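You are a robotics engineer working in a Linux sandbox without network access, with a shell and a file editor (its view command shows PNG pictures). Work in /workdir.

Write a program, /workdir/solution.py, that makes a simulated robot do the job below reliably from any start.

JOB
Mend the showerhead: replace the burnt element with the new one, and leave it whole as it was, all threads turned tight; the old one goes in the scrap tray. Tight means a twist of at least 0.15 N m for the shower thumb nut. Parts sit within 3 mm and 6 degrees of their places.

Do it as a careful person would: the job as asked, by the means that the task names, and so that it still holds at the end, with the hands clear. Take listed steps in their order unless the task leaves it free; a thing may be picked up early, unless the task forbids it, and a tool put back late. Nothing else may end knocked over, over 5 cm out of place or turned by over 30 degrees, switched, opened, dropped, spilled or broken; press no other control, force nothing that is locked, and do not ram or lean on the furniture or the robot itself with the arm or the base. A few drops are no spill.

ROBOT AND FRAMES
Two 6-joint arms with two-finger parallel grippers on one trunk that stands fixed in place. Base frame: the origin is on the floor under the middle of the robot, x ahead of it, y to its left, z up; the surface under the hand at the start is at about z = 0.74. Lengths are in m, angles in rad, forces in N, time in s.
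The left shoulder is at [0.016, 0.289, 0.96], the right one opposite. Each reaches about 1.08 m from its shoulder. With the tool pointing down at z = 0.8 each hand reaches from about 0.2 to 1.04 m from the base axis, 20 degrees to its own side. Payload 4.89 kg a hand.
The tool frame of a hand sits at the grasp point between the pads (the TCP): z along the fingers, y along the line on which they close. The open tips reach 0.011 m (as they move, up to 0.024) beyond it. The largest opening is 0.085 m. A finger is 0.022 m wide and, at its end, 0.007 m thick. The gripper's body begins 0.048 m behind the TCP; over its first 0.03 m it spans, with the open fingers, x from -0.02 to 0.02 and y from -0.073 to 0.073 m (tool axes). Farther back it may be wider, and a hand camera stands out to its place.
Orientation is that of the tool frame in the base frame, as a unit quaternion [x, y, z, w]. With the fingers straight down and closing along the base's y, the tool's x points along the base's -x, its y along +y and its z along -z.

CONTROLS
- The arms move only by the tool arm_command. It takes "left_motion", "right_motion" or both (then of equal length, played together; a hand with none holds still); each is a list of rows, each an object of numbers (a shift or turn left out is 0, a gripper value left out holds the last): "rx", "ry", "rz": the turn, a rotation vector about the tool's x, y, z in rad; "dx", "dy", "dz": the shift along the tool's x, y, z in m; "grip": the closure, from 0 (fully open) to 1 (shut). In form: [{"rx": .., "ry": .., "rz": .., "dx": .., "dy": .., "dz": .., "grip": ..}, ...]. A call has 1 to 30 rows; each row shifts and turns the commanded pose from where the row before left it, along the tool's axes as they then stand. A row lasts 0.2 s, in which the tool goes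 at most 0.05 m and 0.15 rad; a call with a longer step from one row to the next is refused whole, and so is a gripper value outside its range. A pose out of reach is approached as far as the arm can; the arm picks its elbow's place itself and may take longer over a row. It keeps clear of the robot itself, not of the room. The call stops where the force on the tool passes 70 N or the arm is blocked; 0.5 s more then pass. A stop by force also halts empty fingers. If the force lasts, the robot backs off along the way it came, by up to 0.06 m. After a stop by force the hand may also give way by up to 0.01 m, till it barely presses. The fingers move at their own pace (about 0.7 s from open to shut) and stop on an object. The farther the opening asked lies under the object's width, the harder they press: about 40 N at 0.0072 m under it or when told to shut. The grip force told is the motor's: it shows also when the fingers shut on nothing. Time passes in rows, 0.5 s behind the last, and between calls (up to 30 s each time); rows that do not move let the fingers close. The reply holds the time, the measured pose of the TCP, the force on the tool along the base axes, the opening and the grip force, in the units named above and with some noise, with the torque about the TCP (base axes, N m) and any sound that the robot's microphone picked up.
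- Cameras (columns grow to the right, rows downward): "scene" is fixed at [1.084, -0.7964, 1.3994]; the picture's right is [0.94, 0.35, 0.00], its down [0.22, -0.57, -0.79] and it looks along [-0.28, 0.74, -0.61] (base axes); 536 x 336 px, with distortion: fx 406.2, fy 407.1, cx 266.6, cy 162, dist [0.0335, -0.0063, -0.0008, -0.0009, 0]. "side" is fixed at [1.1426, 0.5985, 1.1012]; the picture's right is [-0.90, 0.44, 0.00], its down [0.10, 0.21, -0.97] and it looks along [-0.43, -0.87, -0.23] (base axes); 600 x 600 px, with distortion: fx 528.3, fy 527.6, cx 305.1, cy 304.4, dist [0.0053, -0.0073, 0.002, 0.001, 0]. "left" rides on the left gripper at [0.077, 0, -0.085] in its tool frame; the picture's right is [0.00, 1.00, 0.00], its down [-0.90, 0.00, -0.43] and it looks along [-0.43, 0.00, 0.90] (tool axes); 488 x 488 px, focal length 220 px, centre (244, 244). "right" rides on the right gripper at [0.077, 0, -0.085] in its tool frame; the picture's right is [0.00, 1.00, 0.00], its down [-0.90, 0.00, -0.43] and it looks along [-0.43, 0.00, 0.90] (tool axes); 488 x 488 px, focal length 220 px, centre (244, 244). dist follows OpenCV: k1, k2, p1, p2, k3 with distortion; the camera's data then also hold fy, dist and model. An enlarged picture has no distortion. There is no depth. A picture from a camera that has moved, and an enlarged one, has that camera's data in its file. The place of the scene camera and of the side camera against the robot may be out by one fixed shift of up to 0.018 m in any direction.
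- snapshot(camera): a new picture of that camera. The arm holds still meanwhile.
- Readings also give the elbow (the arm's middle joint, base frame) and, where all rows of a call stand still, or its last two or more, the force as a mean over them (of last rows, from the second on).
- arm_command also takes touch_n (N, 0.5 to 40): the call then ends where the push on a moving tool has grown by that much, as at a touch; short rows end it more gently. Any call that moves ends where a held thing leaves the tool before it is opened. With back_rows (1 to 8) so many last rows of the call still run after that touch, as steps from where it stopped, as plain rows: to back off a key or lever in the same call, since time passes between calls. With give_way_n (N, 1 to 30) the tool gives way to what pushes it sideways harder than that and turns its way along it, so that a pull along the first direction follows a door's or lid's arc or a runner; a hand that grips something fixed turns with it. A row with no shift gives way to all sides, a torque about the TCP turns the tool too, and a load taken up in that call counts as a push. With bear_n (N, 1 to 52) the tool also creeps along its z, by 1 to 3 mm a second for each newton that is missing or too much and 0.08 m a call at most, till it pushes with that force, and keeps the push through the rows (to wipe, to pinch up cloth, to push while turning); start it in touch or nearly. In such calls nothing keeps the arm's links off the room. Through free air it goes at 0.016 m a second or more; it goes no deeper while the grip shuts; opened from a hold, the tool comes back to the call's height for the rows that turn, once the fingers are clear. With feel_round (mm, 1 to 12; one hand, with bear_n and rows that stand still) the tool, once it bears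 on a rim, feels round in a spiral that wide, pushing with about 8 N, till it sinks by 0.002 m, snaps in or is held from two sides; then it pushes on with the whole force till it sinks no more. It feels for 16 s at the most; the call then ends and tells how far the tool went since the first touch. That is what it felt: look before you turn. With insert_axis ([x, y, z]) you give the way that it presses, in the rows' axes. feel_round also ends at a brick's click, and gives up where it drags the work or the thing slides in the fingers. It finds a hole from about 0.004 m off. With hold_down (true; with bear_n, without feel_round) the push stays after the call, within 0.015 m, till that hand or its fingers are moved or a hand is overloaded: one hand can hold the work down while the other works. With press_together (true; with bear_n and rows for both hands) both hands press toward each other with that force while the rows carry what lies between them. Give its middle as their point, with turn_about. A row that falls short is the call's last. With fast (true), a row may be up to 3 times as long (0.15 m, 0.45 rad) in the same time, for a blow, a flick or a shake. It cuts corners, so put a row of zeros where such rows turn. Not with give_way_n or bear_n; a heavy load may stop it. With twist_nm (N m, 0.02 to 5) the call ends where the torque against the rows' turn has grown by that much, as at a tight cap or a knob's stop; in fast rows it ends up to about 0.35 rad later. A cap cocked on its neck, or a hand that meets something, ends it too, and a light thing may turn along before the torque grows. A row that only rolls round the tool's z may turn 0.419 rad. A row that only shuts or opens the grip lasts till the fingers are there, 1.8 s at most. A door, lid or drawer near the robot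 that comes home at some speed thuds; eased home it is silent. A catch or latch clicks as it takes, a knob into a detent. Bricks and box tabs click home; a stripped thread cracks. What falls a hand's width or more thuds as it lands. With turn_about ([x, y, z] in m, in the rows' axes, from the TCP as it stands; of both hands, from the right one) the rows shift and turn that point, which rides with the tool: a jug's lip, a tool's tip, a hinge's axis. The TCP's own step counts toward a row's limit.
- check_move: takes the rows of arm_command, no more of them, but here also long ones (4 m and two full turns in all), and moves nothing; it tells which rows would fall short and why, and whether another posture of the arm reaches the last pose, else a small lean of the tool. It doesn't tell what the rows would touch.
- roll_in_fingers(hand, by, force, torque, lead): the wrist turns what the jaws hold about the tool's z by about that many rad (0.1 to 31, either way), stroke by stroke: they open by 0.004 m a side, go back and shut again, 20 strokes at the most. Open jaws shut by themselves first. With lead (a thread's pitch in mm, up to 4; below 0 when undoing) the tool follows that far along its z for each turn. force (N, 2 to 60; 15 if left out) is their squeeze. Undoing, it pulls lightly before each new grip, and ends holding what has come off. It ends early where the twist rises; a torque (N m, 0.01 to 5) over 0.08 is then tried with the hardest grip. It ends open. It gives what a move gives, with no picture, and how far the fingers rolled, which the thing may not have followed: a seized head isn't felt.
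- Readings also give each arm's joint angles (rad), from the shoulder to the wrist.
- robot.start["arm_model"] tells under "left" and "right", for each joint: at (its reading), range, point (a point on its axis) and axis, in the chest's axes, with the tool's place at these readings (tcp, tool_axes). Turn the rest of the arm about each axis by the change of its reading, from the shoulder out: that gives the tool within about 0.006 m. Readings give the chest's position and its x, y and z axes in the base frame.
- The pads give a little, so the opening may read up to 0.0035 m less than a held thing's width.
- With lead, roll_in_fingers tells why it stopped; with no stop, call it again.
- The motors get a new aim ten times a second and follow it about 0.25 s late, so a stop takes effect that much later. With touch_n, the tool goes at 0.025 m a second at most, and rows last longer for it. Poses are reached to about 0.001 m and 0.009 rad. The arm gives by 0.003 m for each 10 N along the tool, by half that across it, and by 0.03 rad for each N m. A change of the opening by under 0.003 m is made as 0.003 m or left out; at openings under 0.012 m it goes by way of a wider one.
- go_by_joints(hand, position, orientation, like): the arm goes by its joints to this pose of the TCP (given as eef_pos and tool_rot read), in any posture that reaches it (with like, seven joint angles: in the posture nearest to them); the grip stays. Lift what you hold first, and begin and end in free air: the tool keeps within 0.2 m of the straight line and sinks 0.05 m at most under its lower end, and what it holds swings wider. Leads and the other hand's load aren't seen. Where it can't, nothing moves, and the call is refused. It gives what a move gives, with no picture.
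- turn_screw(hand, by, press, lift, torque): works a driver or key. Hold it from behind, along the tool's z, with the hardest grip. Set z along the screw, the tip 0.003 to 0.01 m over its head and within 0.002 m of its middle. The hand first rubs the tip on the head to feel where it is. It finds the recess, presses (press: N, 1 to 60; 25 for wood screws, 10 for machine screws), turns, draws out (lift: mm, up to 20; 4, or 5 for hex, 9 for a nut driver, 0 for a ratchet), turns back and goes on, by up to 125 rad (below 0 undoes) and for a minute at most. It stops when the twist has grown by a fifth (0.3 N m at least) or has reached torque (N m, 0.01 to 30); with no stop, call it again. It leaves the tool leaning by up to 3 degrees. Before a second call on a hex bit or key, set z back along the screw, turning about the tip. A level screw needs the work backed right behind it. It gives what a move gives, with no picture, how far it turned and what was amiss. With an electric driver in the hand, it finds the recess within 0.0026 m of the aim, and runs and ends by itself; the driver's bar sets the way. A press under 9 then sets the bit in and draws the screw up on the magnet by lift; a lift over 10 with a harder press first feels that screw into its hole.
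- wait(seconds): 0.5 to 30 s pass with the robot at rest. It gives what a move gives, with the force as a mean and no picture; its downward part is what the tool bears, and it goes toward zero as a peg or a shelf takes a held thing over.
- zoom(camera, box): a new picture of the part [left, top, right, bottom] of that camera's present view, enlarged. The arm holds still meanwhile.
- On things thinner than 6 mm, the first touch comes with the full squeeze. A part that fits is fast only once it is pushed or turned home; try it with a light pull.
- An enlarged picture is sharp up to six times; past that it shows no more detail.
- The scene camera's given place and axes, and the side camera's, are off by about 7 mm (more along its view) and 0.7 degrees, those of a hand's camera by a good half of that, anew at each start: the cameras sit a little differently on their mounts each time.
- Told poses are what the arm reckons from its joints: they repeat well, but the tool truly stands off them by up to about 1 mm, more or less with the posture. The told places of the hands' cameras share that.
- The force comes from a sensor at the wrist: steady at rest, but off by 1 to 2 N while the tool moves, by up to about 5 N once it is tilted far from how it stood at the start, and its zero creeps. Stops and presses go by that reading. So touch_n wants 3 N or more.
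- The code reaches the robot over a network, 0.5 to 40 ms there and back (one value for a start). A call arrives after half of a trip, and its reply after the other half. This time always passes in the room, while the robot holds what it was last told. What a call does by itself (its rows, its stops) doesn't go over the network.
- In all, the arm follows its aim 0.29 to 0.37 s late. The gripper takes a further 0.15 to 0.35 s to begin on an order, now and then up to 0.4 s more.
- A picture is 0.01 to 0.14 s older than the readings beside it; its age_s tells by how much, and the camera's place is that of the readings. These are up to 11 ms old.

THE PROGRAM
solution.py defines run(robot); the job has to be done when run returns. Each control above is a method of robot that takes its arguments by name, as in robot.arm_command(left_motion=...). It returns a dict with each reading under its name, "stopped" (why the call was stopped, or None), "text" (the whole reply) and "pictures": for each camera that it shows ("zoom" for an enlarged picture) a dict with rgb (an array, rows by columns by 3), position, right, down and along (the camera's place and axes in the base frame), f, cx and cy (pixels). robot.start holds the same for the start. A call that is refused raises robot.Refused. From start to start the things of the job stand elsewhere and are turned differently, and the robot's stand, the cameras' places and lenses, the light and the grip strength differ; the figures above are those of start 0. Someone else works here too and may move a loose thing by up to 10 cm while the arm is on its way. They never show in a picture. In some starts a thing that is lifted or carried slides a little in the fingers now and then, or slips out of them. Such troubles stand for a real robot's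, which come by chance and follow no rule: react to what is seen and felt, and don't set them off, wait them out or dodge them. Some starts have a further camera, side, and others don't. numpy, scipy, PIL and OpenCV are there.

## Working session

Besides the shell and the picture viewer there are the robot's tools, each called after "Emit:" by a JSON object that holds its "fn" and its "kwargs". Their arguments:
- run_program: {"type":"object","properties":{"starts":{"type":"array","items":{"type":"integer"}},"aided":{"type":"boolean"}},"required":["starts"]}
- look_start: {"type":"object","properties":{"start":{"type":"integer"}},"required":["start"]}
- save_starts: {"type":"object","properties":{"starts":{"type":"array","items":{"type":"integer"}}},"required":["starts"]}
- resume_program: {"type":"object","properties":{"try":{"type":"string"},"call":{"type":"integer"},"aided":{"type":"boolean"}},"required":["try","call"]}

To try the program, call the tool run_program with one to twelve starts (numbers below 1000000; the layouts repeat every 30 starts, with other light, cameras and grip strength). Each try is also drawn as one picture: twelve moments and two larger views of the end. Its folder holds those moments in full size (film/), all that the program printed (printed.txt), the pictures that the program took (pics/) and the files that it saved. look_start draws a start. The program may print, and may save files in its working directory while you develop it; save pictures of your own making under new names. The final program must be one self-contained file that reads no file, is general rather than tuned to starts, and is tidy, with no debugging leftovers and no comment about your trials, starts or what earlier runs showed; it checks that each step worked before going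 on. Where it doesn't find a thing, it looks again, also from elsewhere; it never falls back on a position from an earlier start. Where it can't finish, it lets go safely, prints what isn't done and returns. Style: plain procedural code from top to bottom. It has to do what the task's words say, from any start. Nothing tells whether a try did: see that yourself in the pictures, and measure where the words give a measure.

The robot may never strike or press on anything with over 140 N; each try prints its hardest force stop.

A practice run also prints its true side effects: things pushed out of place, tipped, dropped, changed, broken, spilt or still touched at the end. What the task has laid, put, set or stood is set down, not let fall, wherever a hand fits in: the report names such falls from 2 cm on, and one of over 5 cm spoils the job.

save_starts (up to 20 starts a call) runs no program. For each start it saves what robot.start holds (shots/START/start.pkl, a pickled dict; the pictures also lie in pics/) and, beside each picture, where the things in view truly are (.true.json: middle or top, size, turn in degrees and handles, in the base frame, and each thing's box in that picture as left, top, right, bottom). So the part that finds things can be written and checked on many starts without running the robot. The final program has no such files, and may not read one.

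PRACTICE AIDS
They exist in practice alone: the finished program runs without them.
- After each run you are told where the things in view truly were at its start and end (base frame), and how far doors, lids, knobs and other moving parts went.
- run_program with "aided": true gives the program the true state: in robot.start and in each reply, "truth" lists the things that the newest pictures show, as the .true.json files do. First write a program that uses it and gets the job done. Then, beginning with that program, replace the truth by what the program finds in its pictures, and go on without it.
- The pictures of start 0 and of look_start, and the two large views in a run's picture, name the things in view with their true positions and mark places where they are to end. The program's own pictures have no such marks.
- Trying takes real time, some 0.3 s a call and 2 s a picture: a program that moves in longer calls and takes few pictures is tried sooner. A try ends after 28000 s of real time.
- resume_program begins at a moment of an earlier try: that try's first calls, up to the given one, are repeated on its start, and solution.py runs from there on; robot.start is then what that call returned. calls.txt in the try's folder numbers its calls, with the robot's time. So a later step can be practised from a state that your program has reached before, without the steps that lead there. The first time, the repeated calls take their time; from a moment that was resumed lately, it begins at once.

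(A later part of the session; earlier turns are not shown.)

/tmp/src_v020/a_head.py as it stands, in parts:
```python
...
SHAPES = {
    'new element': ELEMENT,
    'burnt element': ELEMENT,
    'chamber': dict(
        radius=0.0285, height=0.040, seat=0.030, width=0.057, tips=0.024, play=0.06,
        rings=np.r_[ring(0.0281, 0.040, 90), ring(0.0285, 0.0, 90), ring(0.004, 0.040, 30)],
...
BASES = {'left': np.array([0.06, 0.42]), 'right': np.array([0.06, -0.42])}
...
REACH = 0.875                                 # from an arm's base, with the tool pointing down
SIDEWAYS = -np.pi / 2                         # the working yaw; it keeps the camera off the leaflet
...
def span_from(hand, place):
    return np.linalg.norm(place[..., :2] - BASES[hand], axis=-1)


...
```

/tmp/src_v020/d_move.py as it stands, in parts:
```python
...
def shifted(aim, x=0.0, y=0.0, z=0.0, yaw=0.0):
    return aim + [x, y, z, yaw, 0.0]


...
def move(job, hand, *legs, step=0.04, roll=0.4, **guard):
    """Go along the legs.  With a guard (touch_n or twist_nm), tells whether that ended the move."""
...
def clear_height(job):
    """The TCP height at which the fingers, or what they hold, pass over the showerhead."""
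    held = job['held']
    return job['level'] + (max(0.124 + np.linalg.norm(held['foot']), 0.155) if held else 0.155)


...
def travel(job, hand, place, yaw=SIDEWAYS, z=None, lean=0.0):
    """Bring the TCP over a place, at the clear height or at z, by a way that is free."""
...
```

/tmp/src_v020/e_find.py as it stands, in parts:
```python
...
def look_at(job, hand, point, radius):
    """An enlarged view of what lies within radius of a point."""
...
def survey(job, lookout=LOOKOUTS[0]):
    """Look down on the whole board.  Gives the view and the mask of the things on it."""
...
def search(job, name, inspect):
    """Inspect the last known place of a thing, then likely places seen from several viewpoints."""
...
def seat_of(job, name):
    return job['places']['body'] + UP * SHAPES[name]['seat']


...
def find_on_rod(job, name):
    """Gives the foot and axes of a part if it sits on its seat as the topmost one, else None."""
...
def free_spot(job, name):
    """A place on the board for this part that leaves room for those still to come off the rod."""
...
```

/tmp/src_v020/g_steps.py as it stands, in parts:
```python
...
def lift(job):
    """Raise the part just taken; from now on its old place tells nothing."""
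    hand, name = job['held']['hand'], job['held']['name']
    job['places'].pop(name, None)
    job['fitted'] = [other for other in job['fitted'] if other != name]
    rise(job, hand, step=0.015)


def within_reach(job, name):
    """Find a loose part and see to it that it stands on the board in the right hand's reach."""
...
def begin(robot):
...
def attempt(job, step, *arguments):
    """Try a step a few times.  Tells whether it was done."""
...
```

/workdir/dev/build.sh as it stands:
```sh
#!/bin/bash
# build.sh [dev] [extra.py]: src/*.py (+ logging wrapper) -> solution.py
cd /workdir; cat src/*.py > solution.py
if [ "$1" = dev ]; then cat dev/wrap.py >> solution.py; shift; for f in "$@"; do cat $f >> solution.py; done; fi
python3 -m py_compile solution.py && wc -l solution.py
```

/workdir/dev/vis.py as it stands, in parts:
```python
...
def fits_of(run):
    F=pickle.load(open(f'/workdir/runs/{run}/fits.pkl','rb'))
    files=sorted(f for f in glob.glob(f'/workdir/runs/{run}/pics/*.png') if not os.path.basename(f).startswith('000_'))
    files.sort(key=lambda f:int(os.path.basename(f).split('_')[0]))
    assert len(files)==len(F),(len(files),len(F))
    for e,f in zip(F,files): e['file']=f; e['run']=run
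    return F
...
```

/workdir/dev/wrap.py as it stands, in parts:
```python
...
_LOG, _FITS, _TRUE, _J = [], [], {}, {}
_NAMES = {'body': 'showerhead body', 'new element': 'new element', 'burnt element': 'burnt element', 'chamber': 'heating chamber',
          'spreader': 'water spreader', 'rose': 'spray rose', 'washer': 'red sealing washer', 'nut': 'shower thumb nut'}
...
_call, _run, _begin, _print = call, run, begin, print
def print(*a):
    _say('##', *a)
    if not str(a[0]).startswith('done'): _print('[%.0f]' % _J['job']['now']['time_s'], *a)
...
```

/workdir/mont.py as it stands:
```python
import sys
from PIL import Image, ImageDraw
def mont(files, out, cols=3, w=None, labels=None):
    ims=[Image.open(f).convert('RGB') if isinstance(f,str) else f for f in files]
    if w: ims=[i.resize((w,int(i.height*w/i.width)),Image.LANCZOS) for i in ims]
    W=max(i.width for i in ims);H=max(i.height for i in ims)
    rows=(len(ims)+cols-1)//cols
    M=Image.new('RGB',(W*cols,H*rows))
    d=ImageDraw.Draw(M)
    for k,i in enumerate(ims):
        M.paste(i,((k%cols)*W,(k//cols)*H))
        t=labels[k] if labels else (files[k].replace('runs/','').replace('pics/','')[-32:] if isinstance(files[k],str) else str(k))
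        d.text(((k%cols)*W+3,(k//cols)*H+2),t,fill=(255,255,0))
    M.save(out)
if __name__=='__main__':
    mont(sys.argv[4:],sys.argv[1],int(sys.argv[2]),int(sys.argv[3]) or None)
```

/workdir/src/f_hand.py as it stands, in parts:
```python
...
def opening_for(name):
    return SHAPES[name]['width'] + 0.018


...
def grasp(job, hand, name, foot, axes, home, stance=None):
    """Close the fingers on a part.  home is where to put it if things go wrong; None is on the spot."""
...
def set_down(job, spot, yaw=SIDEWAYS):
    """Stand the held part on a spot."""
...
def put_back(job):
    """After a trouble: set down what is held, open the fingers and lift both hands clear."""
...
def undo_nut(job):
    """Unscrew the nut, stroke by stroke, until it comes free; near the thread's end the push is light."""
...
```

View /workdir/m.png

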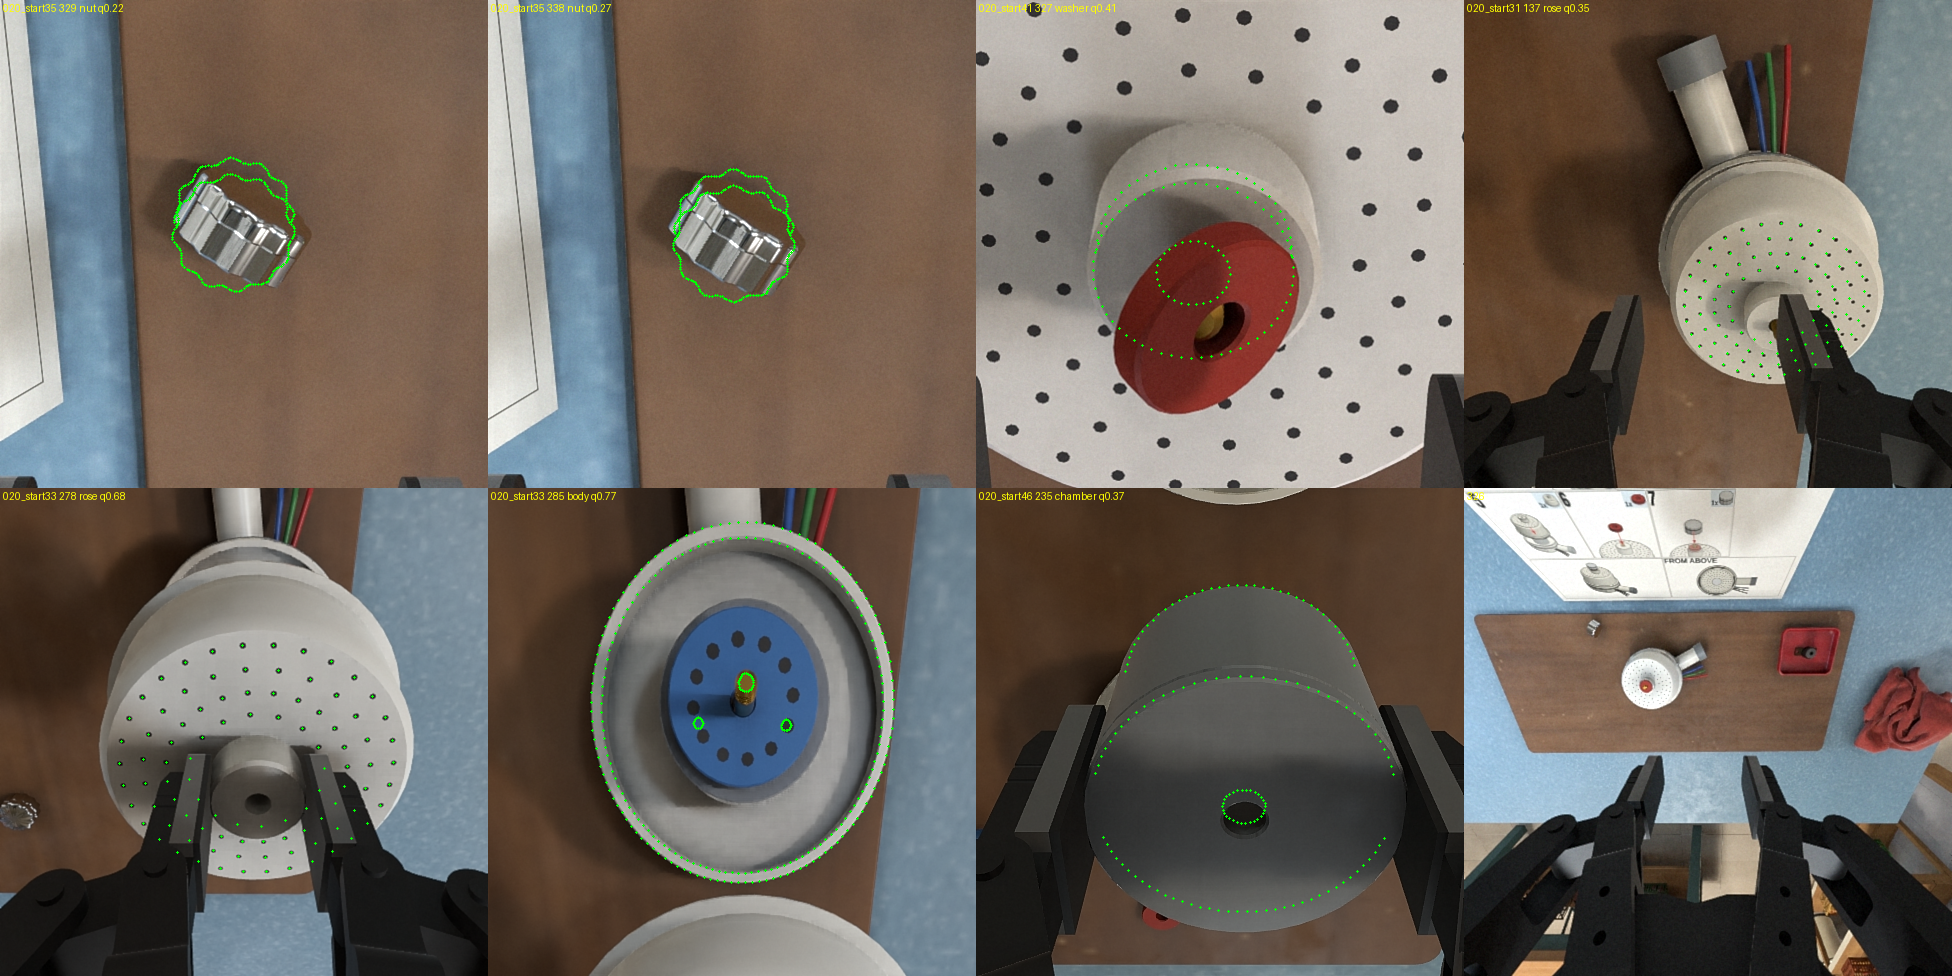

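```bash
cd /workdir
cat > dev/x_drop2.py <<'E'

# forced drops, photographed from above and from three sides
def _run(robot):
    job = begin(robot); seed = int(abs(robot.start['pictures']['right']['rgb'].astype(int).sum())); rng = np.random.default_rng(seed)
    attempt(job, calibrate); attempt(job, find_tray)
    mode = ['rose', 'spreader', 'chamber', 'none'][int(robot.start['right_eef_pos'][0] * 1e4) % 4]
    _print('mode', mode)
    def photos(name):
        move(job, 'right', 0.085); move(job, 'right', shifted(job['aim']['right'], z=0.04))
        survey(job); t = _TRUE.get(_NAMES[name]); _FITS[-1]['tag'] = ('survey', name)
        if not t: _print(name, 'not in view'); return None
        c = np.array(t['centre']); guess = c + np.r_[rng.normal(0, .005, 2), 0]
        def go(cam, z):
            p = cam[:2] - [0, .077]; k = min(REACH / span_from('right', p), 1); p = BASES['right'] + (p - BASES['right']) * k
            travel(job, 'right', np.maximum(p, [.64, -9]), z=z)
        go(guess, job['level'] + .21); look_at(job, 'right', guess, SHAPES[name]['radius'] * 1.25 + .03); _FITS[-1]['tag'] = ('above', name); n = _J['n']
        flat = t['tilt'] < 3 and t['foot_top_z'][0] < .75 and t['foot_top_z'][0] > .745
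        if not flat:
            for d in ((.09, 0), (0, .09), (-.09, 0)):
                go(c + [*d, 0], max(job['level'] + .155, t['foot_top_z'][1] + .05)); look_at(job, 'right', c, SHAPES[name]['radius'] * 1.25 + .015); _FITS[-1]['tag'] = ('side', name)
        _print(name, 'c%d' % n, 'at %s z %s tilt %s' % ((c[:2] - job['places']['body'][:2]) * 1e3, t['foot_top_z'], t['tilt']))
        return dict(t, flat=flat, foot=np.r_[c[:2], t['foot_top_z'][0]], seated=t['tilt'] < 2 and np.linalg.norm(c[:2] - job['places']['body'][:2]) < .004 and abs(t['foot_top_z'][0] - seat_of(job, name)[2]) < .002)
    def drop(name, place, lean):
        travel(job, 'right', place, lean=lean, z=clear_height(job) + .01 * (lean > 0))
        job['held'] = None
        move(job, 'right', opening_for(name)); move(job, 'right', np.r_[job['aim']['right'][:2], job['aim']['right'][2] + .02, SIDEWAYS, 0])
    def one(job, name):
        spot = free_spot(job, name); body = job['places']['body']
        if name == 'nut': find_on_rod(job, name); undo_nut(job)
        else:
            found = find_on_rod(job, name)
            if not found: return
            grasp(job, 'right', name, *found, spot)
        if name == mode:
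            for k in range(5):
                move(job, 'right', shifted(job['aim']['right'], z=rng.uniform(.045, .08)), step=.015); move(job, 'right', shifted(job['aim']['right'], *rng.normal(0, .002 + .001 * k, 2)))
                job['held'] = None; move(job, 'right', opening_for(name)); t = photos(name)
                if not t or not t['seated']: break
                grasp(job, 'right', name, seat_of(job, name), np.eye(3), None)
            job['stop'] = not t or np.linalg.norm(t['foot'][:2] - body[:2]) < .07
            job['fitted'].remove(name); return
        lift(job)
        if name == 'rose' and mode != 'none': set_down(job, spot); return
        for k in range(2):
            u = rng.uniform(.55, 1) if k == 0 else 1
            drop(name, body + (spot - body) * u, rng.uniform(0, .35) if k == 0 else rng.uniform(.5, .85))
            t = photos(name)
            if not t: return
            job['places'][name] = t['foot']
            if not t['flat'] or k == 1 or span_from('right', t['foot']) > REACH or name == 'washer': return
            grasp(job, 'right', name, t['foot'], np.eye(3), t['foot'], (SIDEWAYS, 0.0)); lift(job)
    for name in ['nut', 'washer', 'rose', 'spreader', 'chamber', 'burnt element']:
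        try: one(job, name)
        except Trouble as e: print('trouble', e); put_back(job)
        if job.get('stop'): break
    if not job.get('stop'):
        name = 'new element'
        foot, axes = within_reach(job, name); grasp(job, 'right', name, foot, axes, foot); lift(job); drop(name, foot, rng.uniform(0, .4)); photos(name)
E
dev/build.sh dev dev/x_drop2.py
```

```text
1206 solution.py
```

Emit:
{"fn": "run_program", "kwargs": {"starts": [61,62,63,64,65,67,68,69,71,73,74,77], "aided": true}}

```text
start 61: the program ran to its end; ended at 211 s after 144 calls; force stops 0; side effects: none; picture: runs/021_start61/film.png
truly, at the start (base frame, m): showerhead body middle [0.867, -0.155, 0.802], turned 110.0 degrees; new element middle [0.647, -0.348, 0.764], turned -20.0 degrees; spray rose middle [0.88, -0.19, 0.814], turned 110.0 degrees; red sealing washer middle [0.88, -0.19, 0.848], turned 110.0 degrees; shower thumb nut middle [0.88, -0.19, 0.859], turned 110.0 degrees; shower scrap top [0.695, 0.154, 0.752], turned 89.0 degrees; scrap tray middle [0.695, 0.154, 0.759], turned 89.0 degrees; showerhead leaflet middle [0.503, -0.15, 0.873], turned 90.0 degrees; red t-shirt middle [0.824, 0.407, 0.772], its own corners (two of the hem, then the upper outer ends) [[0.842, 0.416, 0.761], [0.821, 0.422, 0.741], [0.805, 0.347, 0.741], [0.8, 0.512, 0.747]], the middle of its top edge [0.762, 0.411, 0.741], 19% lying open
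truly, at the end (base frame, m): showerhead body middle [0.868, -0.155, 0.802], turned 110.0 degrees; new element middle [0.648, -0.348, 0.764], turned -20.0 degrees; spray rose middle [0.879, -0.191, 0.817], turned 112.0 degrees; red sealing washer middle [0.808, -0.016, 0.75], turned -166.0 degrees; shower thumb nut middle [0.707, -0.411, 0.756], turned -27.0 degrees; shower scrap top [0.695, 0.154, 0.752], turned 89.0 degrees; repair board middle [0.776, -0.137, 0.744], turned 89.0 degrees; showerhead leaflet middle [0.503, -0.15, 0.873], turned 90.0 degrees
mode rose
nut c78 at [-173.4 -220.8] z [0.748, 0.764] tilt 180
washer c112 at [-72.8 174. ] z [0.748, 0.753] tilt 0
rose c135 at [-1.6 -0.7] z [0.779, 0.855] tilt 5
end at 210.5 calls 144

start 62: the program ran to its end; ended at 398 s after 282 calls; force stops 0; side effects: shower burnt was dropped, not set down; picture: runs/021_start62/film.png
truly, at the start (base frame, m): showerhead body middle [0.769, -0.102, 0.802], turned 76.0 degrees; new element middle [0.745, -0.263, 0.764], turned 64.0 degrees; spray rose middle [0.76, -0.138, 0.814], turned 76.0 degrees; red sealing washer middle [0.76, -0.138, 0.848], turned 76.0 degrees; shower thumb nut middle [0.76, -0.138, 0.859], turned 76.0 degrees; shower scrap top [0.704, 0.242, 0.752], turned 90.0 degrees; showerhead leaflet middle [0.501, -0.075, 0.873], turned 91.0 degrees; scrap tray middle [0.704, 0.242, 0.759], turned 90.0 degrees
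truly, at the end (base frame, m): showerhead body middle [0.769, -0.102, 0.802], turned 76.0 degrees; new element middle [0.745, -0.262, 0.764], turned 91.0 degrees; heating chamber middle [0.718, 0.076, 0.768], turned 79.0 degrees; water spreader middle [0.87, -0.105, 0.752], turned 118.0 degrees; spray rose middle [0.838, -0.346, 0.78], turned 75.0 degrees; red sealing washer middle [0.677, -0.235, 0.75], turned 56.0 degrees; shower thumb nut middle [0.705, -0.196, 0.756], turned -61.0 degrees; burnt element middle [0.717, 0.013, 0.759], turned 104.0 degrees; shower scrap top [0.704, 0.242, 0.752], turned 90.0 degrees; repair board middle [0.788, -0.049, 0.744], turned 90.0 degrees; showerhead leaflet middle [0.501, -0.075, 0.873], turned 91.0 degrees
mode spreader
nut c81 at [-54.8 -58.4] z [0.748, 0.764] tilt 0
[148] trouble the fingers met something on their way to the nut
washer c113 at [-83.1 -97.6] z [0.748, 0.753] tilt 0
spreader c156 at [110.   32.7] z [0.748, 0.756] tilt 0
chamber c181 at [-42.2 179.7] z [0.748, 0.788] tilt 0
chamber c200 at [-42.2 213.7] z [0.748, 0.788] tilt 0
burnt element c226 at [-44.1  80.6] z [0.748, 0.781] tilt 0
burnt element c245 at [-43.1 148.6] z [0.748, 0.771] tilt 90
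new element c282 at [ -15.1 -124.4] z [0.748, 0.781] tilt 0
end at 397.9 calls 282

start 63: the program ran to its end; ended at 286 s after 192 calls; force stops 0; side effects: none; picture: runs/021_start63/film.png
truly, at the start (base frame, m): showerhead body middle [0.863, -0.16, 0.802], turned 95.0 degrees; new element middle [0.754, -0.134, 0.764], turned -29.0 degrees; spray rose middle [0.866, -0.197, 0.814], turned 95.0 degrees; red sealing washer middle [0.866, -0.197, 0.848], turned 95.0 degrees; shower thumb nut middle [0.866, -0.197, 0.859], turned 95.0 degrees; shower scrap top [0.693, 0.204, 0.752], turned 90.0 degrees; showerhead leaflet middle [0.501, -0.085, 0.873], turned 89.0 degrees; scrap tray middle [0.693, 0.204, 0.759], turned 90.0 degrees
truly, at the end (base frame, m): showerhead body middle [0.863, -0.16, 0.802], turned 96.0 degrees; new element middle [0.751, -0.121, 0.764], turned 98.0 degrees; spray rose middle [0.866, -0.197, 0.814], turned 100.0 degrees; red sealing washer middle [0.735, -0.308, 0.75], turned 104.0 degrees; shower thumb nut middle [0.474, -0.387, 0.754], turned 84.0 degrees; shower scrap top [0.693, 0.204, 0.752], turned 90.0 degrees; repair board middle [0.776, -0.087, 0.744], turned 90.0 degrees; showerhead leaflet middle [0.501, -0.085, 0.873], turned 89.0 degrees
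mode spreader
nut c76 at [-160.1 -135.8] z [0.748, 0.764] tilt 0
nut c95 at [-392.1 -189.8] z [0.736, 0.773] tilt 90
washer c129 at [-131.4 -111.1] z [0.748, 0.753] tilt 0
[215] trouble the rose is not between the fingers
new element c192 at [-115.3   76.4] z [0.748, 0.781] tilt 0
end at 285.9 calls 192

start 64: the program ran to its end; ended at 300 s after 214 calls; force stops 0; side effects: none; picture: runs/021_start64/film.png
truly, at the start (base frame, m): showerhead body middle [0.73, -0.119, 0.802], turned 127.0 degrees; new element middle [0.737, -0.31, 0.764], turned -59.0 degrees; spray rose middle [0.753, -0.149, 0.814], turned 127.0 degrees; red sealing washer middle [0.753, -0.149, 0.848], turned 127.0 degrees; shower thumb nut middle [0.753, -0.149, 0.859], turned 127.0 degrees; shower scrap top [0.701, 0.144, 0.752], turned 89.0 degrees; showerhead leaflet middle [0.503, -0.15, 0.873], turned 90.0 degrees; scrap tray middle [0.701, 0.144, 0.759], turned 89.0 degrees; red t-shirt middle [0.824, 0.408, 0.772], its own corners (two of the hem, then the upper outer ends) [[0.842, 0.416, 0.761], [0.821, 0.422, 0.741], [0.805, 0.347, 0.741], [0.799, 0.512, 0.747]], the middle of its top edge [0.761, 0.411, 0.741], 19% lying open; repair board middle [0.78, -0.148, 0.744], turned 89.0 degrees
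truly, at the end (base frame, m): showerhead body middle [0.731, -0.119, 0.802], turned 127.0 degrees; new element middle [0.737, -0.31, 0.764], turned -59.0 degrees; heating chamber middle [0.75, -0.147, 0.84], turned 128.0 degrees; water spreader middle [0.653, -0.275, 0.752], turned -54.0 degrees; spray rose middle [0.828, -0.406, 0.78], turned 127.0 degrees; red sealing washer middle [0.772, -0.005, 0.75], turned 116.0 degrees; shower thumb nut middle [0.746, 0.08, 0.763], turned 20.0 degrees; burnt element middle [0.753, -0.148, 0.794], turned 127.0 degrees; shower scrap top [0.701, 0.144, 0.752], turned 89.0 degrees; showerhead leaflet middle [0.503, -0.15, 0.873], turned 90.0 degrees; repair board middle [0.78, -0.148, 0.744], turned 89.0 degrees; scrap tray middle [0.701, 0.144, 0.759], turned 89.0 degrees
mode chamber
nut c75 at [ 45.5 162.8] z [0.748, 0.764] tilt 0
nut c94 at [ -6.5 228.8] z [0.742, 0.784] tilt 90
washer c128 at [ 19.4 143.5] z [0.748, 0.753] tilt 0
spreader c173 at [-100.2 -126.1] z [0.748, 0.756] tilt 180
chamber c205 at [-2.7  1.8] z [0.808, 0.873] tilt 22
end at 299.6 calls 214

start 65: the program crashed; ended at 434 s after 306 calls; force stops 0; side effects: shower nut is still touched; shower burnt was dropped, not set down; picture: runs/021_start65/film.png
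truly, at the start (base frame, m): showerhead body middle [0.768, -0.227, 0.802], turned 117.0 degrees; new element middle [0.713, -0.388, 0.764], turned -58.0 degrees; spray rose middle [0.785, -0.26, 0.814], turned 117.0 degrees; red sealing washer middle [0.785, -0.26, 0.848], turned 117.0 degrees; shower thumb nut middle [0.785, -0.26, 0.859], turned 117.0 degrees; shower scrap top [0.737, 0.055, 0.752], turned 91.0 degrees; showerhead leaflet middle [0.547, -0.217, 0.873], turned 91.0 degrees; scrap tray middle [0.737, 0.055, 0.759], turned 91.0 degrees
truly, at the end (base frame, m): showerhead body middle [0.769, -0.227, 0.802], turned 117.0 degrees; new element middle [0.712, -0.387, 0.764], turned -60.0 degrees; heating chamber middle [0.812, -0.047, 0.768], turned 113.0 degrees; water spreader middle [0.904, -0.356, 0.752], turned 114.0 degrees; spray rose middle [0.788, -0.5, 0.78], turned 101.0 degrees; red sealing washer middle [0.821, -0.433, 0.75], turned 92.0 degrees; shower thumb nut middle [0.696, -0.417, 0.762], turned -6.0 degrees; burnt element middle [0.822, -0.101, 0.759], turned -31.0 degrees; shower scrap top [0.737, 0.055, 0.752], turned 91.0 degrees; repair board middle [0.824, -0.235, 0.744], turned 91.0 degrees; showerhead leaflet middle [0.547, -0.217, 0.873], turned 91.0 degrees; scrap tray middle [0.737, 0.055, 0.759], turned 91.0 degrees
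mode none
nut c74 at [  39.4 -237.3] z [0.748, 0.764] tilt 0
nut c93 at [ -57.6 -166.3] z [0.744, 0.781] tilt 90
washer c127 at [  35.2 -173.6] z [0.748, 0.753] tilt 0
rose c152 at [ -25.4 -209.3] z [0.748, 0.812] tilt 0
rose c171 at [   2.6 -240.3] z [0.748, 0.812] tilt 0
spreader c196 at [ 66.1 -72.3] z [0.748, 0.756] tilt 0
spreader c215 at [118.1 -96.3] z [0.748, 0.756] tilt 0
chamber c240 at [ 21.2 164.5] z [0.748, 0.788] tilt 0
chamber c259 at [ 26.2 212.5] z [0.748, 0.788] tilt 0
burnt element c285 at [ 36.2 158.8] z [0.744, 0.774] tilt 90
end at 433.7 calls 306
Traceback (most recent call last):
  File "solution.py", line 1145, in run
    _run(robot)
    ~~~~^^^^^^^
  File "solution.py", line 1206, in _run
    foot, axes = within_reach(job, name); grasp(job, 'right', name, foot, axes, foot); lift(job); drop(name, foot, rng.uniform(0, .4)); photos(name)
                                          ~~~~~^^^^^^^^^^^^^^^^^^^^^^^^^^^^^^^^^^^^^^
  File "solution.py", line 746, in grasp
    raise Trouble(f'the fingers met something on their way to the {name}')
<run_path>.Trouble: the fingers met something on their way to the new element

start 67: the program ran to its end; ended at 419 s after 288 calls; force stops 0; side effects: shower burnt was dropped, not set down; picture: runs/021_start67/film.png
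truly, at the start (base frame, m): showerhead body middle [0.803, -0.143, 0.802], turned 107.0 degrees; new element middle [0.864, -0.402, 0.764], turned -154.0 degrees; spray rose middle [0.814, -0.178, 0.814], turned 107.0 degrees; shower thumb nut middle [0.814, -0.178, 0.859], turned 107.0 degrees; shower scrap top [0.739, 0.099, 0.752], turned 91.0 degrees; scrap tray middle [0.739, 0.099, 0.759], turned 91.0 degrees; showerhead leaflet middle [0.553, -0.2, 0.873], turned 90.0 degrees; red t-shirt middle [0.874, 0.357, 0.772], its own corners (two of the hem, then the upper outer ends) [[0.892, 0.366, 0.761], [0.871, 0.372, 0.741], [0.855, 0.297, 0.741], [0.85, 0.462, 0.747]], the middle of its top edge [0.812, 0.361, 0.741], 19% lying open
truly, at the end (base frame, m): showerhead body middle [0.803, -0.143, 0.802], turned 108.0 degrees; new element middle [0.837, -0.403, 0.76], turned -90.0 degrees; heating chamber middle [0.761, -0.306, 0.768], turned 106.0 degrees; water spreader middle [0.697, -0.206, 0.752], turned 87.0 degrees; spray rose middle [0.77, -0.478, 0.78], turned 108.0 degrees; red sealing washer middle [0.74, -0.116, 0.75], turned 125.0 degrees; shower thumb nut middle [0.91, -0.425, 0.762], turned 124.0 degrees; burnt element middle [0.746, -0.056, 0.764], turned -93.0 degrees; shower scrap top [0.739, 0.099, 0.752], turned 91.0 degrees; repair board middle [0.828, -0.19, 0.744], turned 91.0 degrees; showerhead leaflet middle [0.553, -0.2, 0.873], turned 90.0 degrees
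mode spreader
nut c75 at [  57.1 -164. ] z [0.748, 0.764] tilt 0
nut c94 at [  96.1 -246. ] z [0.744, 0.781] tilt 90
washer c128 at [-74.3  62.8] z [0.748, 0.753] tilt 0
spreader c171 at [-117.4  -26.8] z [0.748, 0.756] tilt 0
chamber c196 at [-33.3 -90. ] z [0.748, 0.788] tilt 0
chamber c215 at [ -53.3 -127. ] z [0.748, 0.788] tilt 0
burnt element c241 at [-68.3 123.1] z [0.748, 0.781] tilt 0
[365] trouble the fingers met something on their way to the burnt element
new element c279 at [  22.7 -223.9] z [0.748, 0.771] tilt 90
end at 419.3 calls 288

start 68: the program ran to its end; ended at 249 s after 170 calls; force stops 0; side effects: none; picture: runs/021_start68/film.png
truly, at the start (base frame, m): showerhead body middle [0.852, -0.162, 0.802], turned 66.0 degrees; new element middle [0.719, -0.24, 0.764], turned 81.0 degrees; spray rose middle [0.837, -0.196, 0.814], turned 66.0 degrees; red sealing washer middle [0.837, -0.196, 0.848], turned 66.0 degrees; shower thumb nut middle [0.837, -0.196, 0.859], turned 66.0 degrees; shower scrap top [0.696, 0.038, 0.752], turned 90.0 degrees; showerhead leaflet middle [0.503, -0.25, 0.873], turned 90.0 degrees; scrap tray middle [0.696, 0.038, 0.759], turned 90.0 degrees; red t-shirt middle [0.824, 0.307, 0.772], its own corners (two of the hem, then the upper outer ends) [[0.842, 0.316, 0.761], [0.821, 0.322, 0.741], [0.805, 0.247, 0.741], [0.8, 0.412, 0.747]], the middle of its top edge [0.762, 0.311, 0.741], 19% lying open
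truly, at the end (base frame, m): showerhead body middle [0.852, -0.162, 0.802], turned 66.0 degrees; new element middle [0.719, -0.231, 0.764], turned 89.0 degrees; spray rose middle [0.837, -0.196, 0.814], turned 68.0 degrees; red sealing washer middle [0.816, -0.464, 0.75], turned 73.0 degrees; shower thumb nut middle [0.684, -0.357, 0.762], turned 116.0 degrees; shower scrap top [0.696, 0.038, 0.752], turned 90.0 degrees; repair board middle [0.781, -0.253, 0.744], turned 90.0 degrees; showerhead leaflet middle [0.503, -0.25, 0.873], turned 90.0 degrees; scrap tray middle [0.696, 0.038, 0.759], turned 90.0 degrees
mode rose
nut c76 at [-111.2 -236.9] z [0.748, 0.764] tilt 0
[142] trouble the nut is not between the fingers
washer c110 at [ -21.2 -267.6] z [0.748, 0.753] tilt 0
[190] trouble the rose is not between the fingers
new element c170 at [-117.9  -35. ] z [0.748, 0.781] tilt 0
end at 248.8 calls 170

start 69: the program ran to its end; ended at 404 s after 291 calls; force stops 0; side effects: shower burnt was dropped, not set down; picture: runs/021_start69/film.png
truly, at the start (base frame, m): showerhead body middle [0.746, -0.085, 0.802], turned 121.0 degrees; new element middle [0.705, -0.31, 0.764], turned -128.0 degrees; spray rose middle [0.765, -0.117, 0.814], turned 121.0 degrees; red sealing washer middle [0.765, -0.117, 0.848], turned 121.0 degrees; shower thumb nut middle [0.765, -0.117, 0.859], turned 121.0 degrees; shower scrap top [0.694, 0.157, 0.752], turned 91.0 degrees; showerhead leaflet middle [0.5, -0.175, 0.873], turned 89.0 degrees; scrap tray middle [0.694, 0.157, 0.759], turned 91.0 degrees; red t-shirt middle [0.824, 0.407, 0.772], its own corners (two of the hem, then the upper outer ends) [[0.842, 0.416, 0.761], [0.821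, 0.422, 0.741], [0.805, 0.347, 0.741], [0.8, 0.512, 0.747]], the middle of its top edge [0.762, 0.411, 0.741], 19% lying open
truly, at the end (base frame, m): showerhead body middle [0.747, -0.085, 0.802], turned 121.0 degrees; new element middle [0.704, -0.307, 0.764], turned -90.0 degrees; heating chamber middle [0.749, -0.252, 0.777], turned 165.0 degrees; water spreader middle [0.832, -0.309, 0.802], turned 116.0 degrees; spray rose middle [0.828, -0.268, 0.78], turned 114.0 degrees; red sealing washer middle [0.705, -0.21, 0.75], turned 110.0 degrees; shower thumb nut middle [0.699, -0.151, 0.756], turned 7.0 degrees; burnt element middle [0.693, 0.082, 0.765], turned 144.0 degrees; shower scrap top [0.694, 0.158, 0.752], turned 91.0 degrees; showerhead leaflet middle [0.5, -0.175, 0.873], turned 89.0 degrees; repair board middle [0.786, -0.131, 0.744], turned 91.0 degrees
mode none
nut c75 at [-51.4 -69.4] z [0.748, 0.764] tilt 0
nut c94 at [-66.4 -34.4] z [0.748, 0.764] tilt 0
washer c119 at [-60.7 -93.6] z [0.748, 0.753] tilt 0
rose c144 at [  58.5 -165.6] z [0.748, 0.812] tilt 0
rose c163 at [  61.5 -151.6] z [0.748, 0.812] tilt 0
spreader c188 at [  66.2 -192.3] z [0.798, 0.806] tilt 0
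chamber c222 at [ -16.6 -135.3] z [0.737, 0.816] tilt 90
burnt element c257 at [-72.8 198.8] z [0.738, 0.791] tilt 110
new element c291 at [ -61.8 -190.2] z [0.748, 0.781] tilt 0
end at 404.1 calls 291

start 71: the program ran to its end; ended at 298 s after 205 calls; force stops 0; side effects: none; picture: runs/021_start71/film.png
truly, at the start (base frame, m): showerhead body middle [0.832, -0.112, 0.802], turned 95.0 degrees; new element middle [0.786, -0.303, 0.764], turned -17.0 degrees; spray rose middle [0.835, -0.149, 0.814], turned 95.0 degrees; red sealing washer middle [0.835, -0.149, 0.848], turned 95.0 degrees; shower thumb nut middle [0.835, -0.149, 0.859], turned 95.0 degrees; shower scrap top [0.688, 0.125, 0.752], turned 91.0 degrees; showerhead leaflet middle [0.503, -0.15, 0.873], turned 90.0 degrees; scrap tray middle [0.688, 0.125, 0.759], turned 91.0 degrees
truly, at the end (base frame, m): showerhead body middle [0.832, -0.112, 0.802], turned 95.0 degrees; new element middle [0.88, -0.291, 0.764], turned -11.0 degrees; heating chamber middle [0.837, -0.152, 0.84], turned 92.0 degrees; water spreader middle [0.713, -0.348, 0.752], turned 114.0 degrees; spray rose middle [0.836, -0.425, 0.78], turned 95.0 degrees; red sealing washer middle [0.708, -0.21, 0.75], turned 101.0 degrees; shower thumb nut middle [0.747, -0.272, 0.762], turned -158.0 degrees; burnt element middle [0.836, -0.149, 0.794], turned 95.0 degrees; shower scrap top [0.688, 0.125, 0.752], turned 91.0 degrees; repair board middle [0.78, -0.163, 0.744], turned 91.0 degrees; showerhead leaflet middle [0.503, -0.15, 0.873], turned 90.0 degrees; scrap tray middle [0.688, 0.125, 0.759], turned 91.0 degrees
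mode chamber
nut c75 at [ -88.6 -122.2] z [0.744, 0.781] tilt 90
washer c109 at [-128.1  -60.2] z [0.748, 0.753] tilt 0
spreader c154 at [-115.3 -194.8] z [0.748, 0.756] tilt 0
spreader c173 at [-123.3 -197.8] z [0.748, 0.756] tilt 0
chamber c196 at [ 0.7 -1.8] z [0.808, 0.872] tilt 21
end at 297.9 calls 205

start 73: the program ran to its end; ended at 286 s after 205 calls; force stops 0; side effects: none; picture: runs/021_start73/film.png
truly, at the start (base frame, m): showerhead body middle [0.862, -0.187, 0.802], turned 79.0 degrees; new element middle [0.704, -0.278, 0.764], turned 43.0 degrees; spray rose middle [0.855, -0.224, 0.814], turned 79.0 degrees; red sealing washer middle [0.855, -0.224, 0.848], turned 79.0 degrees; shower thumb nut middle [0.855, -0.224, 0.859], turned 79.0 degrees; shower scrap top [0.747, 0.099, 0.752], turned 91.0 degrees; showerhead leaflet middle [0.548, -0.209, 0.873], turned 91.0 degrees; scrap tray middle [0.747, 0.099, 0.759], turned 91.0 degrees
truly, at the end (base frame, m): showerhead body middle [0.862, -0.187, 0.802], turned 79.0 degrees; new element middle [0.705, -0.278, 0.764], turned 43.0 degrees; heating chamber middle [0.854, -0.224, 0.84], turned 77.0 degrees; water spreader middle [0.739, -0.335, 0.752], turned 55.0 degrees; spray rose middle [0.864, -0.412, 0.78], turned 79.0 degrees; red sealing washer middle [0.77, -0.479, 0.75], turned 67.0 degrees; shower thumb nut middle [0.759, -0.268, 0.762], turned -102.0 degrees; burnt element middle [0.855, -0.224, 0.794], turned 79.0 degrees; shower scrap top [0.747, 0.099, 0.752], turned 91.0 degrees; repair board middle [0.835, -0.19, 0.744], turned 91.0 degrees; showerhead leaflet middle [0.548, -0.209, 0.873], turned 91.0 degrees; scrap tray middle [0.747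, 0.099, 0.759], turned 91.0 degrees
mode chamber
nut c75 at [-95.9 -44.4] z [0.744, 0.781] tilt 90
washer c109 at [ -85.2 -255.1] z [0.748, 0.753] tilt 0
spreader c154 at [ -86.2 -100.9] z [0.748, 0.756] tilt 0
spreader c173 at [-116.2 -110.9] z [0.748, 0.756] tilt 0
chamber c196 at [-1.2  0.2] z [0.811, 0.869] tilt 18
end at 285.9 calls 205

start 74: the program ran to its end; ended at 205 s after 141 calls; force stops 0; side effects: none; picture: runs/021_start74/film.png
truly, at the start (base frame, m): showerhead body middle [0.851, -0.133, 0.802], turned 41.0 degrees; new element middle [0.708, -0.232, 0.764], turned -59.0 degrees; spray rose middle [0.823, -0.157, 0.814], turned 41.0 degrees; red sealing washer middle [0.823, -0.157, 0.848], turned 41.0 degrees; shower thumb nut middle [0.823, -0.157, 0.859], turned 41.0 degrees; shower scrap top [0.696, 0.126, 0.752], turned 91.0 degrees; showerhead leaflet middle [0.503, -0.15, 0.873], turned 90.0 degrees; scrap tray middle [0.696, 0.126, 0.759], turned 91.0 degrees; repair board middle [0.787, -0.162, 0.744], turned 91.0 degrees
truly, at the end (base frame, m): showerhead body middle [0.851, -0.133, 0.802], turned 41.0 degrees; new element middle [0.708, -0.232, 0.764], turned -59.0 degrees; spray rose middle [0.824, -0.159, 0.842], turned 41.0 degrees; red sealing washer middle [0.792, -0.227, 0.75], turned 36.0 degrees; shower thumb nut middle [0.838, -0.347, 0.762], turned -9.0 degrees; shower scrap top [0.697, 0.126, 0.752], turned 91.0 degrees; repair board middle [0.787, -0.162, 0.744], turned 91.0 degrees; showerhead leaflet middle [0.503, -0.15, 0.873], turned 90.0 degrees; scrap tray middle [0.697, 0.126, 0.759], turned 91.0 degrees
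mode rose
nut c75 at [  14.4 -190.4] z [0.744, 0.781] tilt 90
washer c109 at [-31.6 -70.2] z [0.748, 0.753] tilt 0
rose c132 at [ 1.3 -2.4] z [0.792, 0.892] tilt 15
end at 204.9 calls 141

start 77: the program ran to its end; ended at 467 s after 322 calls; force stops 0; side effects: shower burnt was dropped, not set down; picture: runs/021_start77/film.png
truly, at the start (base frame, m): showerhead body middle [0.837, -0.24, 0.802], turned 35.0 degrees; new element middle [0.761, -0.404, 0.764], turned -89.0 degrees; spray rose middle [0.806, -0.261, 0.814], turned 35.0 degrees; red sealing washer middle [0.806, -0.261, 0.848], turned 35.0 degrees; shower thumb nut middle [0.806, -0.261, 0.859], turned 35.0 degrees; shower scrap top [0.687, 0.097, 0.752], turned 90.0 degrees; showerhead leaflet middle [0.503, -0.2, 0.873], turned 90.0 degrees; scrap tray middle [0.687, 0.097, 0.759], turned 90.0 degrees
truly, at the end (base frame, m): showerhead body middle [0.837, -0.239, 0.802], turned 35.0 degrees; new element middle [0.762, -0.395, 0.764], turned -91.0 degrees; heating chamber middle [0.679, -0.442, 0.768], turned 41.0 degrees; water spreader middle [0.662, -0.131, 0.752], turned 16.0 degrees; spray rose middle [0.752, -0.039, 0.78], turned 28.0 degrees; red sealing washer middle [0.656, -0.244, 0.75], turned 20.0 degrees; shower thumb nut middle [0.812, -0.453, 0.756], turned 109.0 degrees; burnt element middle [0.72, -0.108, 0.759], turned 86.0 degrees; shower scrap top [0.687, 0.097, 0.752], turned 90.0 degrees; repair board middle [0.772, -0.193, 0.744], turned 90.0 degrees; showerhead leaflet middle [0.503, -0.2, 0.873], turned 90.0 degrees
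mode none
nut c76 at [ -93.4 -147.8] z [0.748, 0.764] tilt 0
nut c95 at [   5.6 -191.8] z [0.748, 0.764] tilt 180
washer c129 at [-150.2   17.2] z [0.748, 0.753] tilt 0
rose c154 at [-42.  164.4] z [0.748, 0.812] tilt 0
rose c173 at [-54.  221.4] z [0.748, 0.812] tilt 0
spreader c198 at [-123.4   99.5] z [0.748, 0.756] tilt 0
spreader c217 at [-137.4  133.5] z [0.748, 0.756] tilt 0
chamber c242 at [ -99.5 -145.8] z [0.748, 0.788] tilt 0
chamber c262 at [-127.5 -180.8] z [0.748, 0.788] tilt 0
burnt element c288 at [-86.4 153.3] z [0.744, 0.774] tilt 90
new element c322 at [ -44.4 -133.7] z [0.748, 0.781] tilt 0
end at 466.5 calls 322
```

```bash
cd /workdir
export PYTHONPATH=$PYTHONPATH:/workdir:/workdir/dev; cat > dev/drops.py <<'E'
from vis import *
NAMES = {'new element': 'new element', 'burnt element': 'burnt element', 'chamber': 'heating chamber','spreader': 'water spreader', 'rose': 'spray rose', 'washer': 'red sealing washer', 'nut': 'shower thumb nut'}
def cases(pat='021_*'):
    out=[]
    for d in sorted(glob.glob('/workdir/runs/'+pat)):
        F=fits_of(os.path.basename(d))
        for i,e in enumerate(F):
            if e.get('tag',('',))[0]=='above':
                sides=[]
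                for s in F[i+1:i+4]:
                    if s.get('tag',('',))[0]!='side': break
                    sides.append(s)
                name=e['tag'][1]
                out.append(dict(name=name,above=e,sides=sides,survey=F[i-1],first=next(f for f in F if f['control']=='snapshot'),t=F[i-1]['truth'][NAMES[name]],id=f"{e['run'][4:]}:{e['n']}"))
    return out
E
python3 - <<'E'
from drops import *
C=[c for c in cases() if c['sides']]
print(len(C),[(i,c['name'][:5],c['t']['tilt']) for i,c in enumerate(C)])
ims=[];lab=[]
for c in C:
    if (c['name']=='nut' and c['id'] in ('start61:78','start65:93','start77:95','start71:75')) or c['id'] in('start64:173','start62:245','start64:205','start74:132'):
        for e in [c['above']]+c['sides']:
            ims.append(Image.open(e['file']).resize((240,240))); lab.append(c['id'])
mont(ims,'m.png',8,0,lab)
E
```

```text
22 [(0, 'nut', 180), (1, 'rose', 5), (2, 'burnt', 90), (3, 'nut', 90), (4, 'nut', 90), (5, 'sprea', 180), (6, 'chamb', 22), (7, 'nut', 90), (8, 'burnt', 90), (9, 'nut', 90), (10, 'new e', 90), (11, 'sprea', 0), (12, 'chamb', 90), (13, 'burnt', 110), (14, 'nut', 90), (15, 'chamb', 21), (16, 'nut', 90), (17, 'chamb', 18), (18, 'nut', 90), (19, 'rose', 15), (20, 'nut', 180), (21, 'burnt', 90)]
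```

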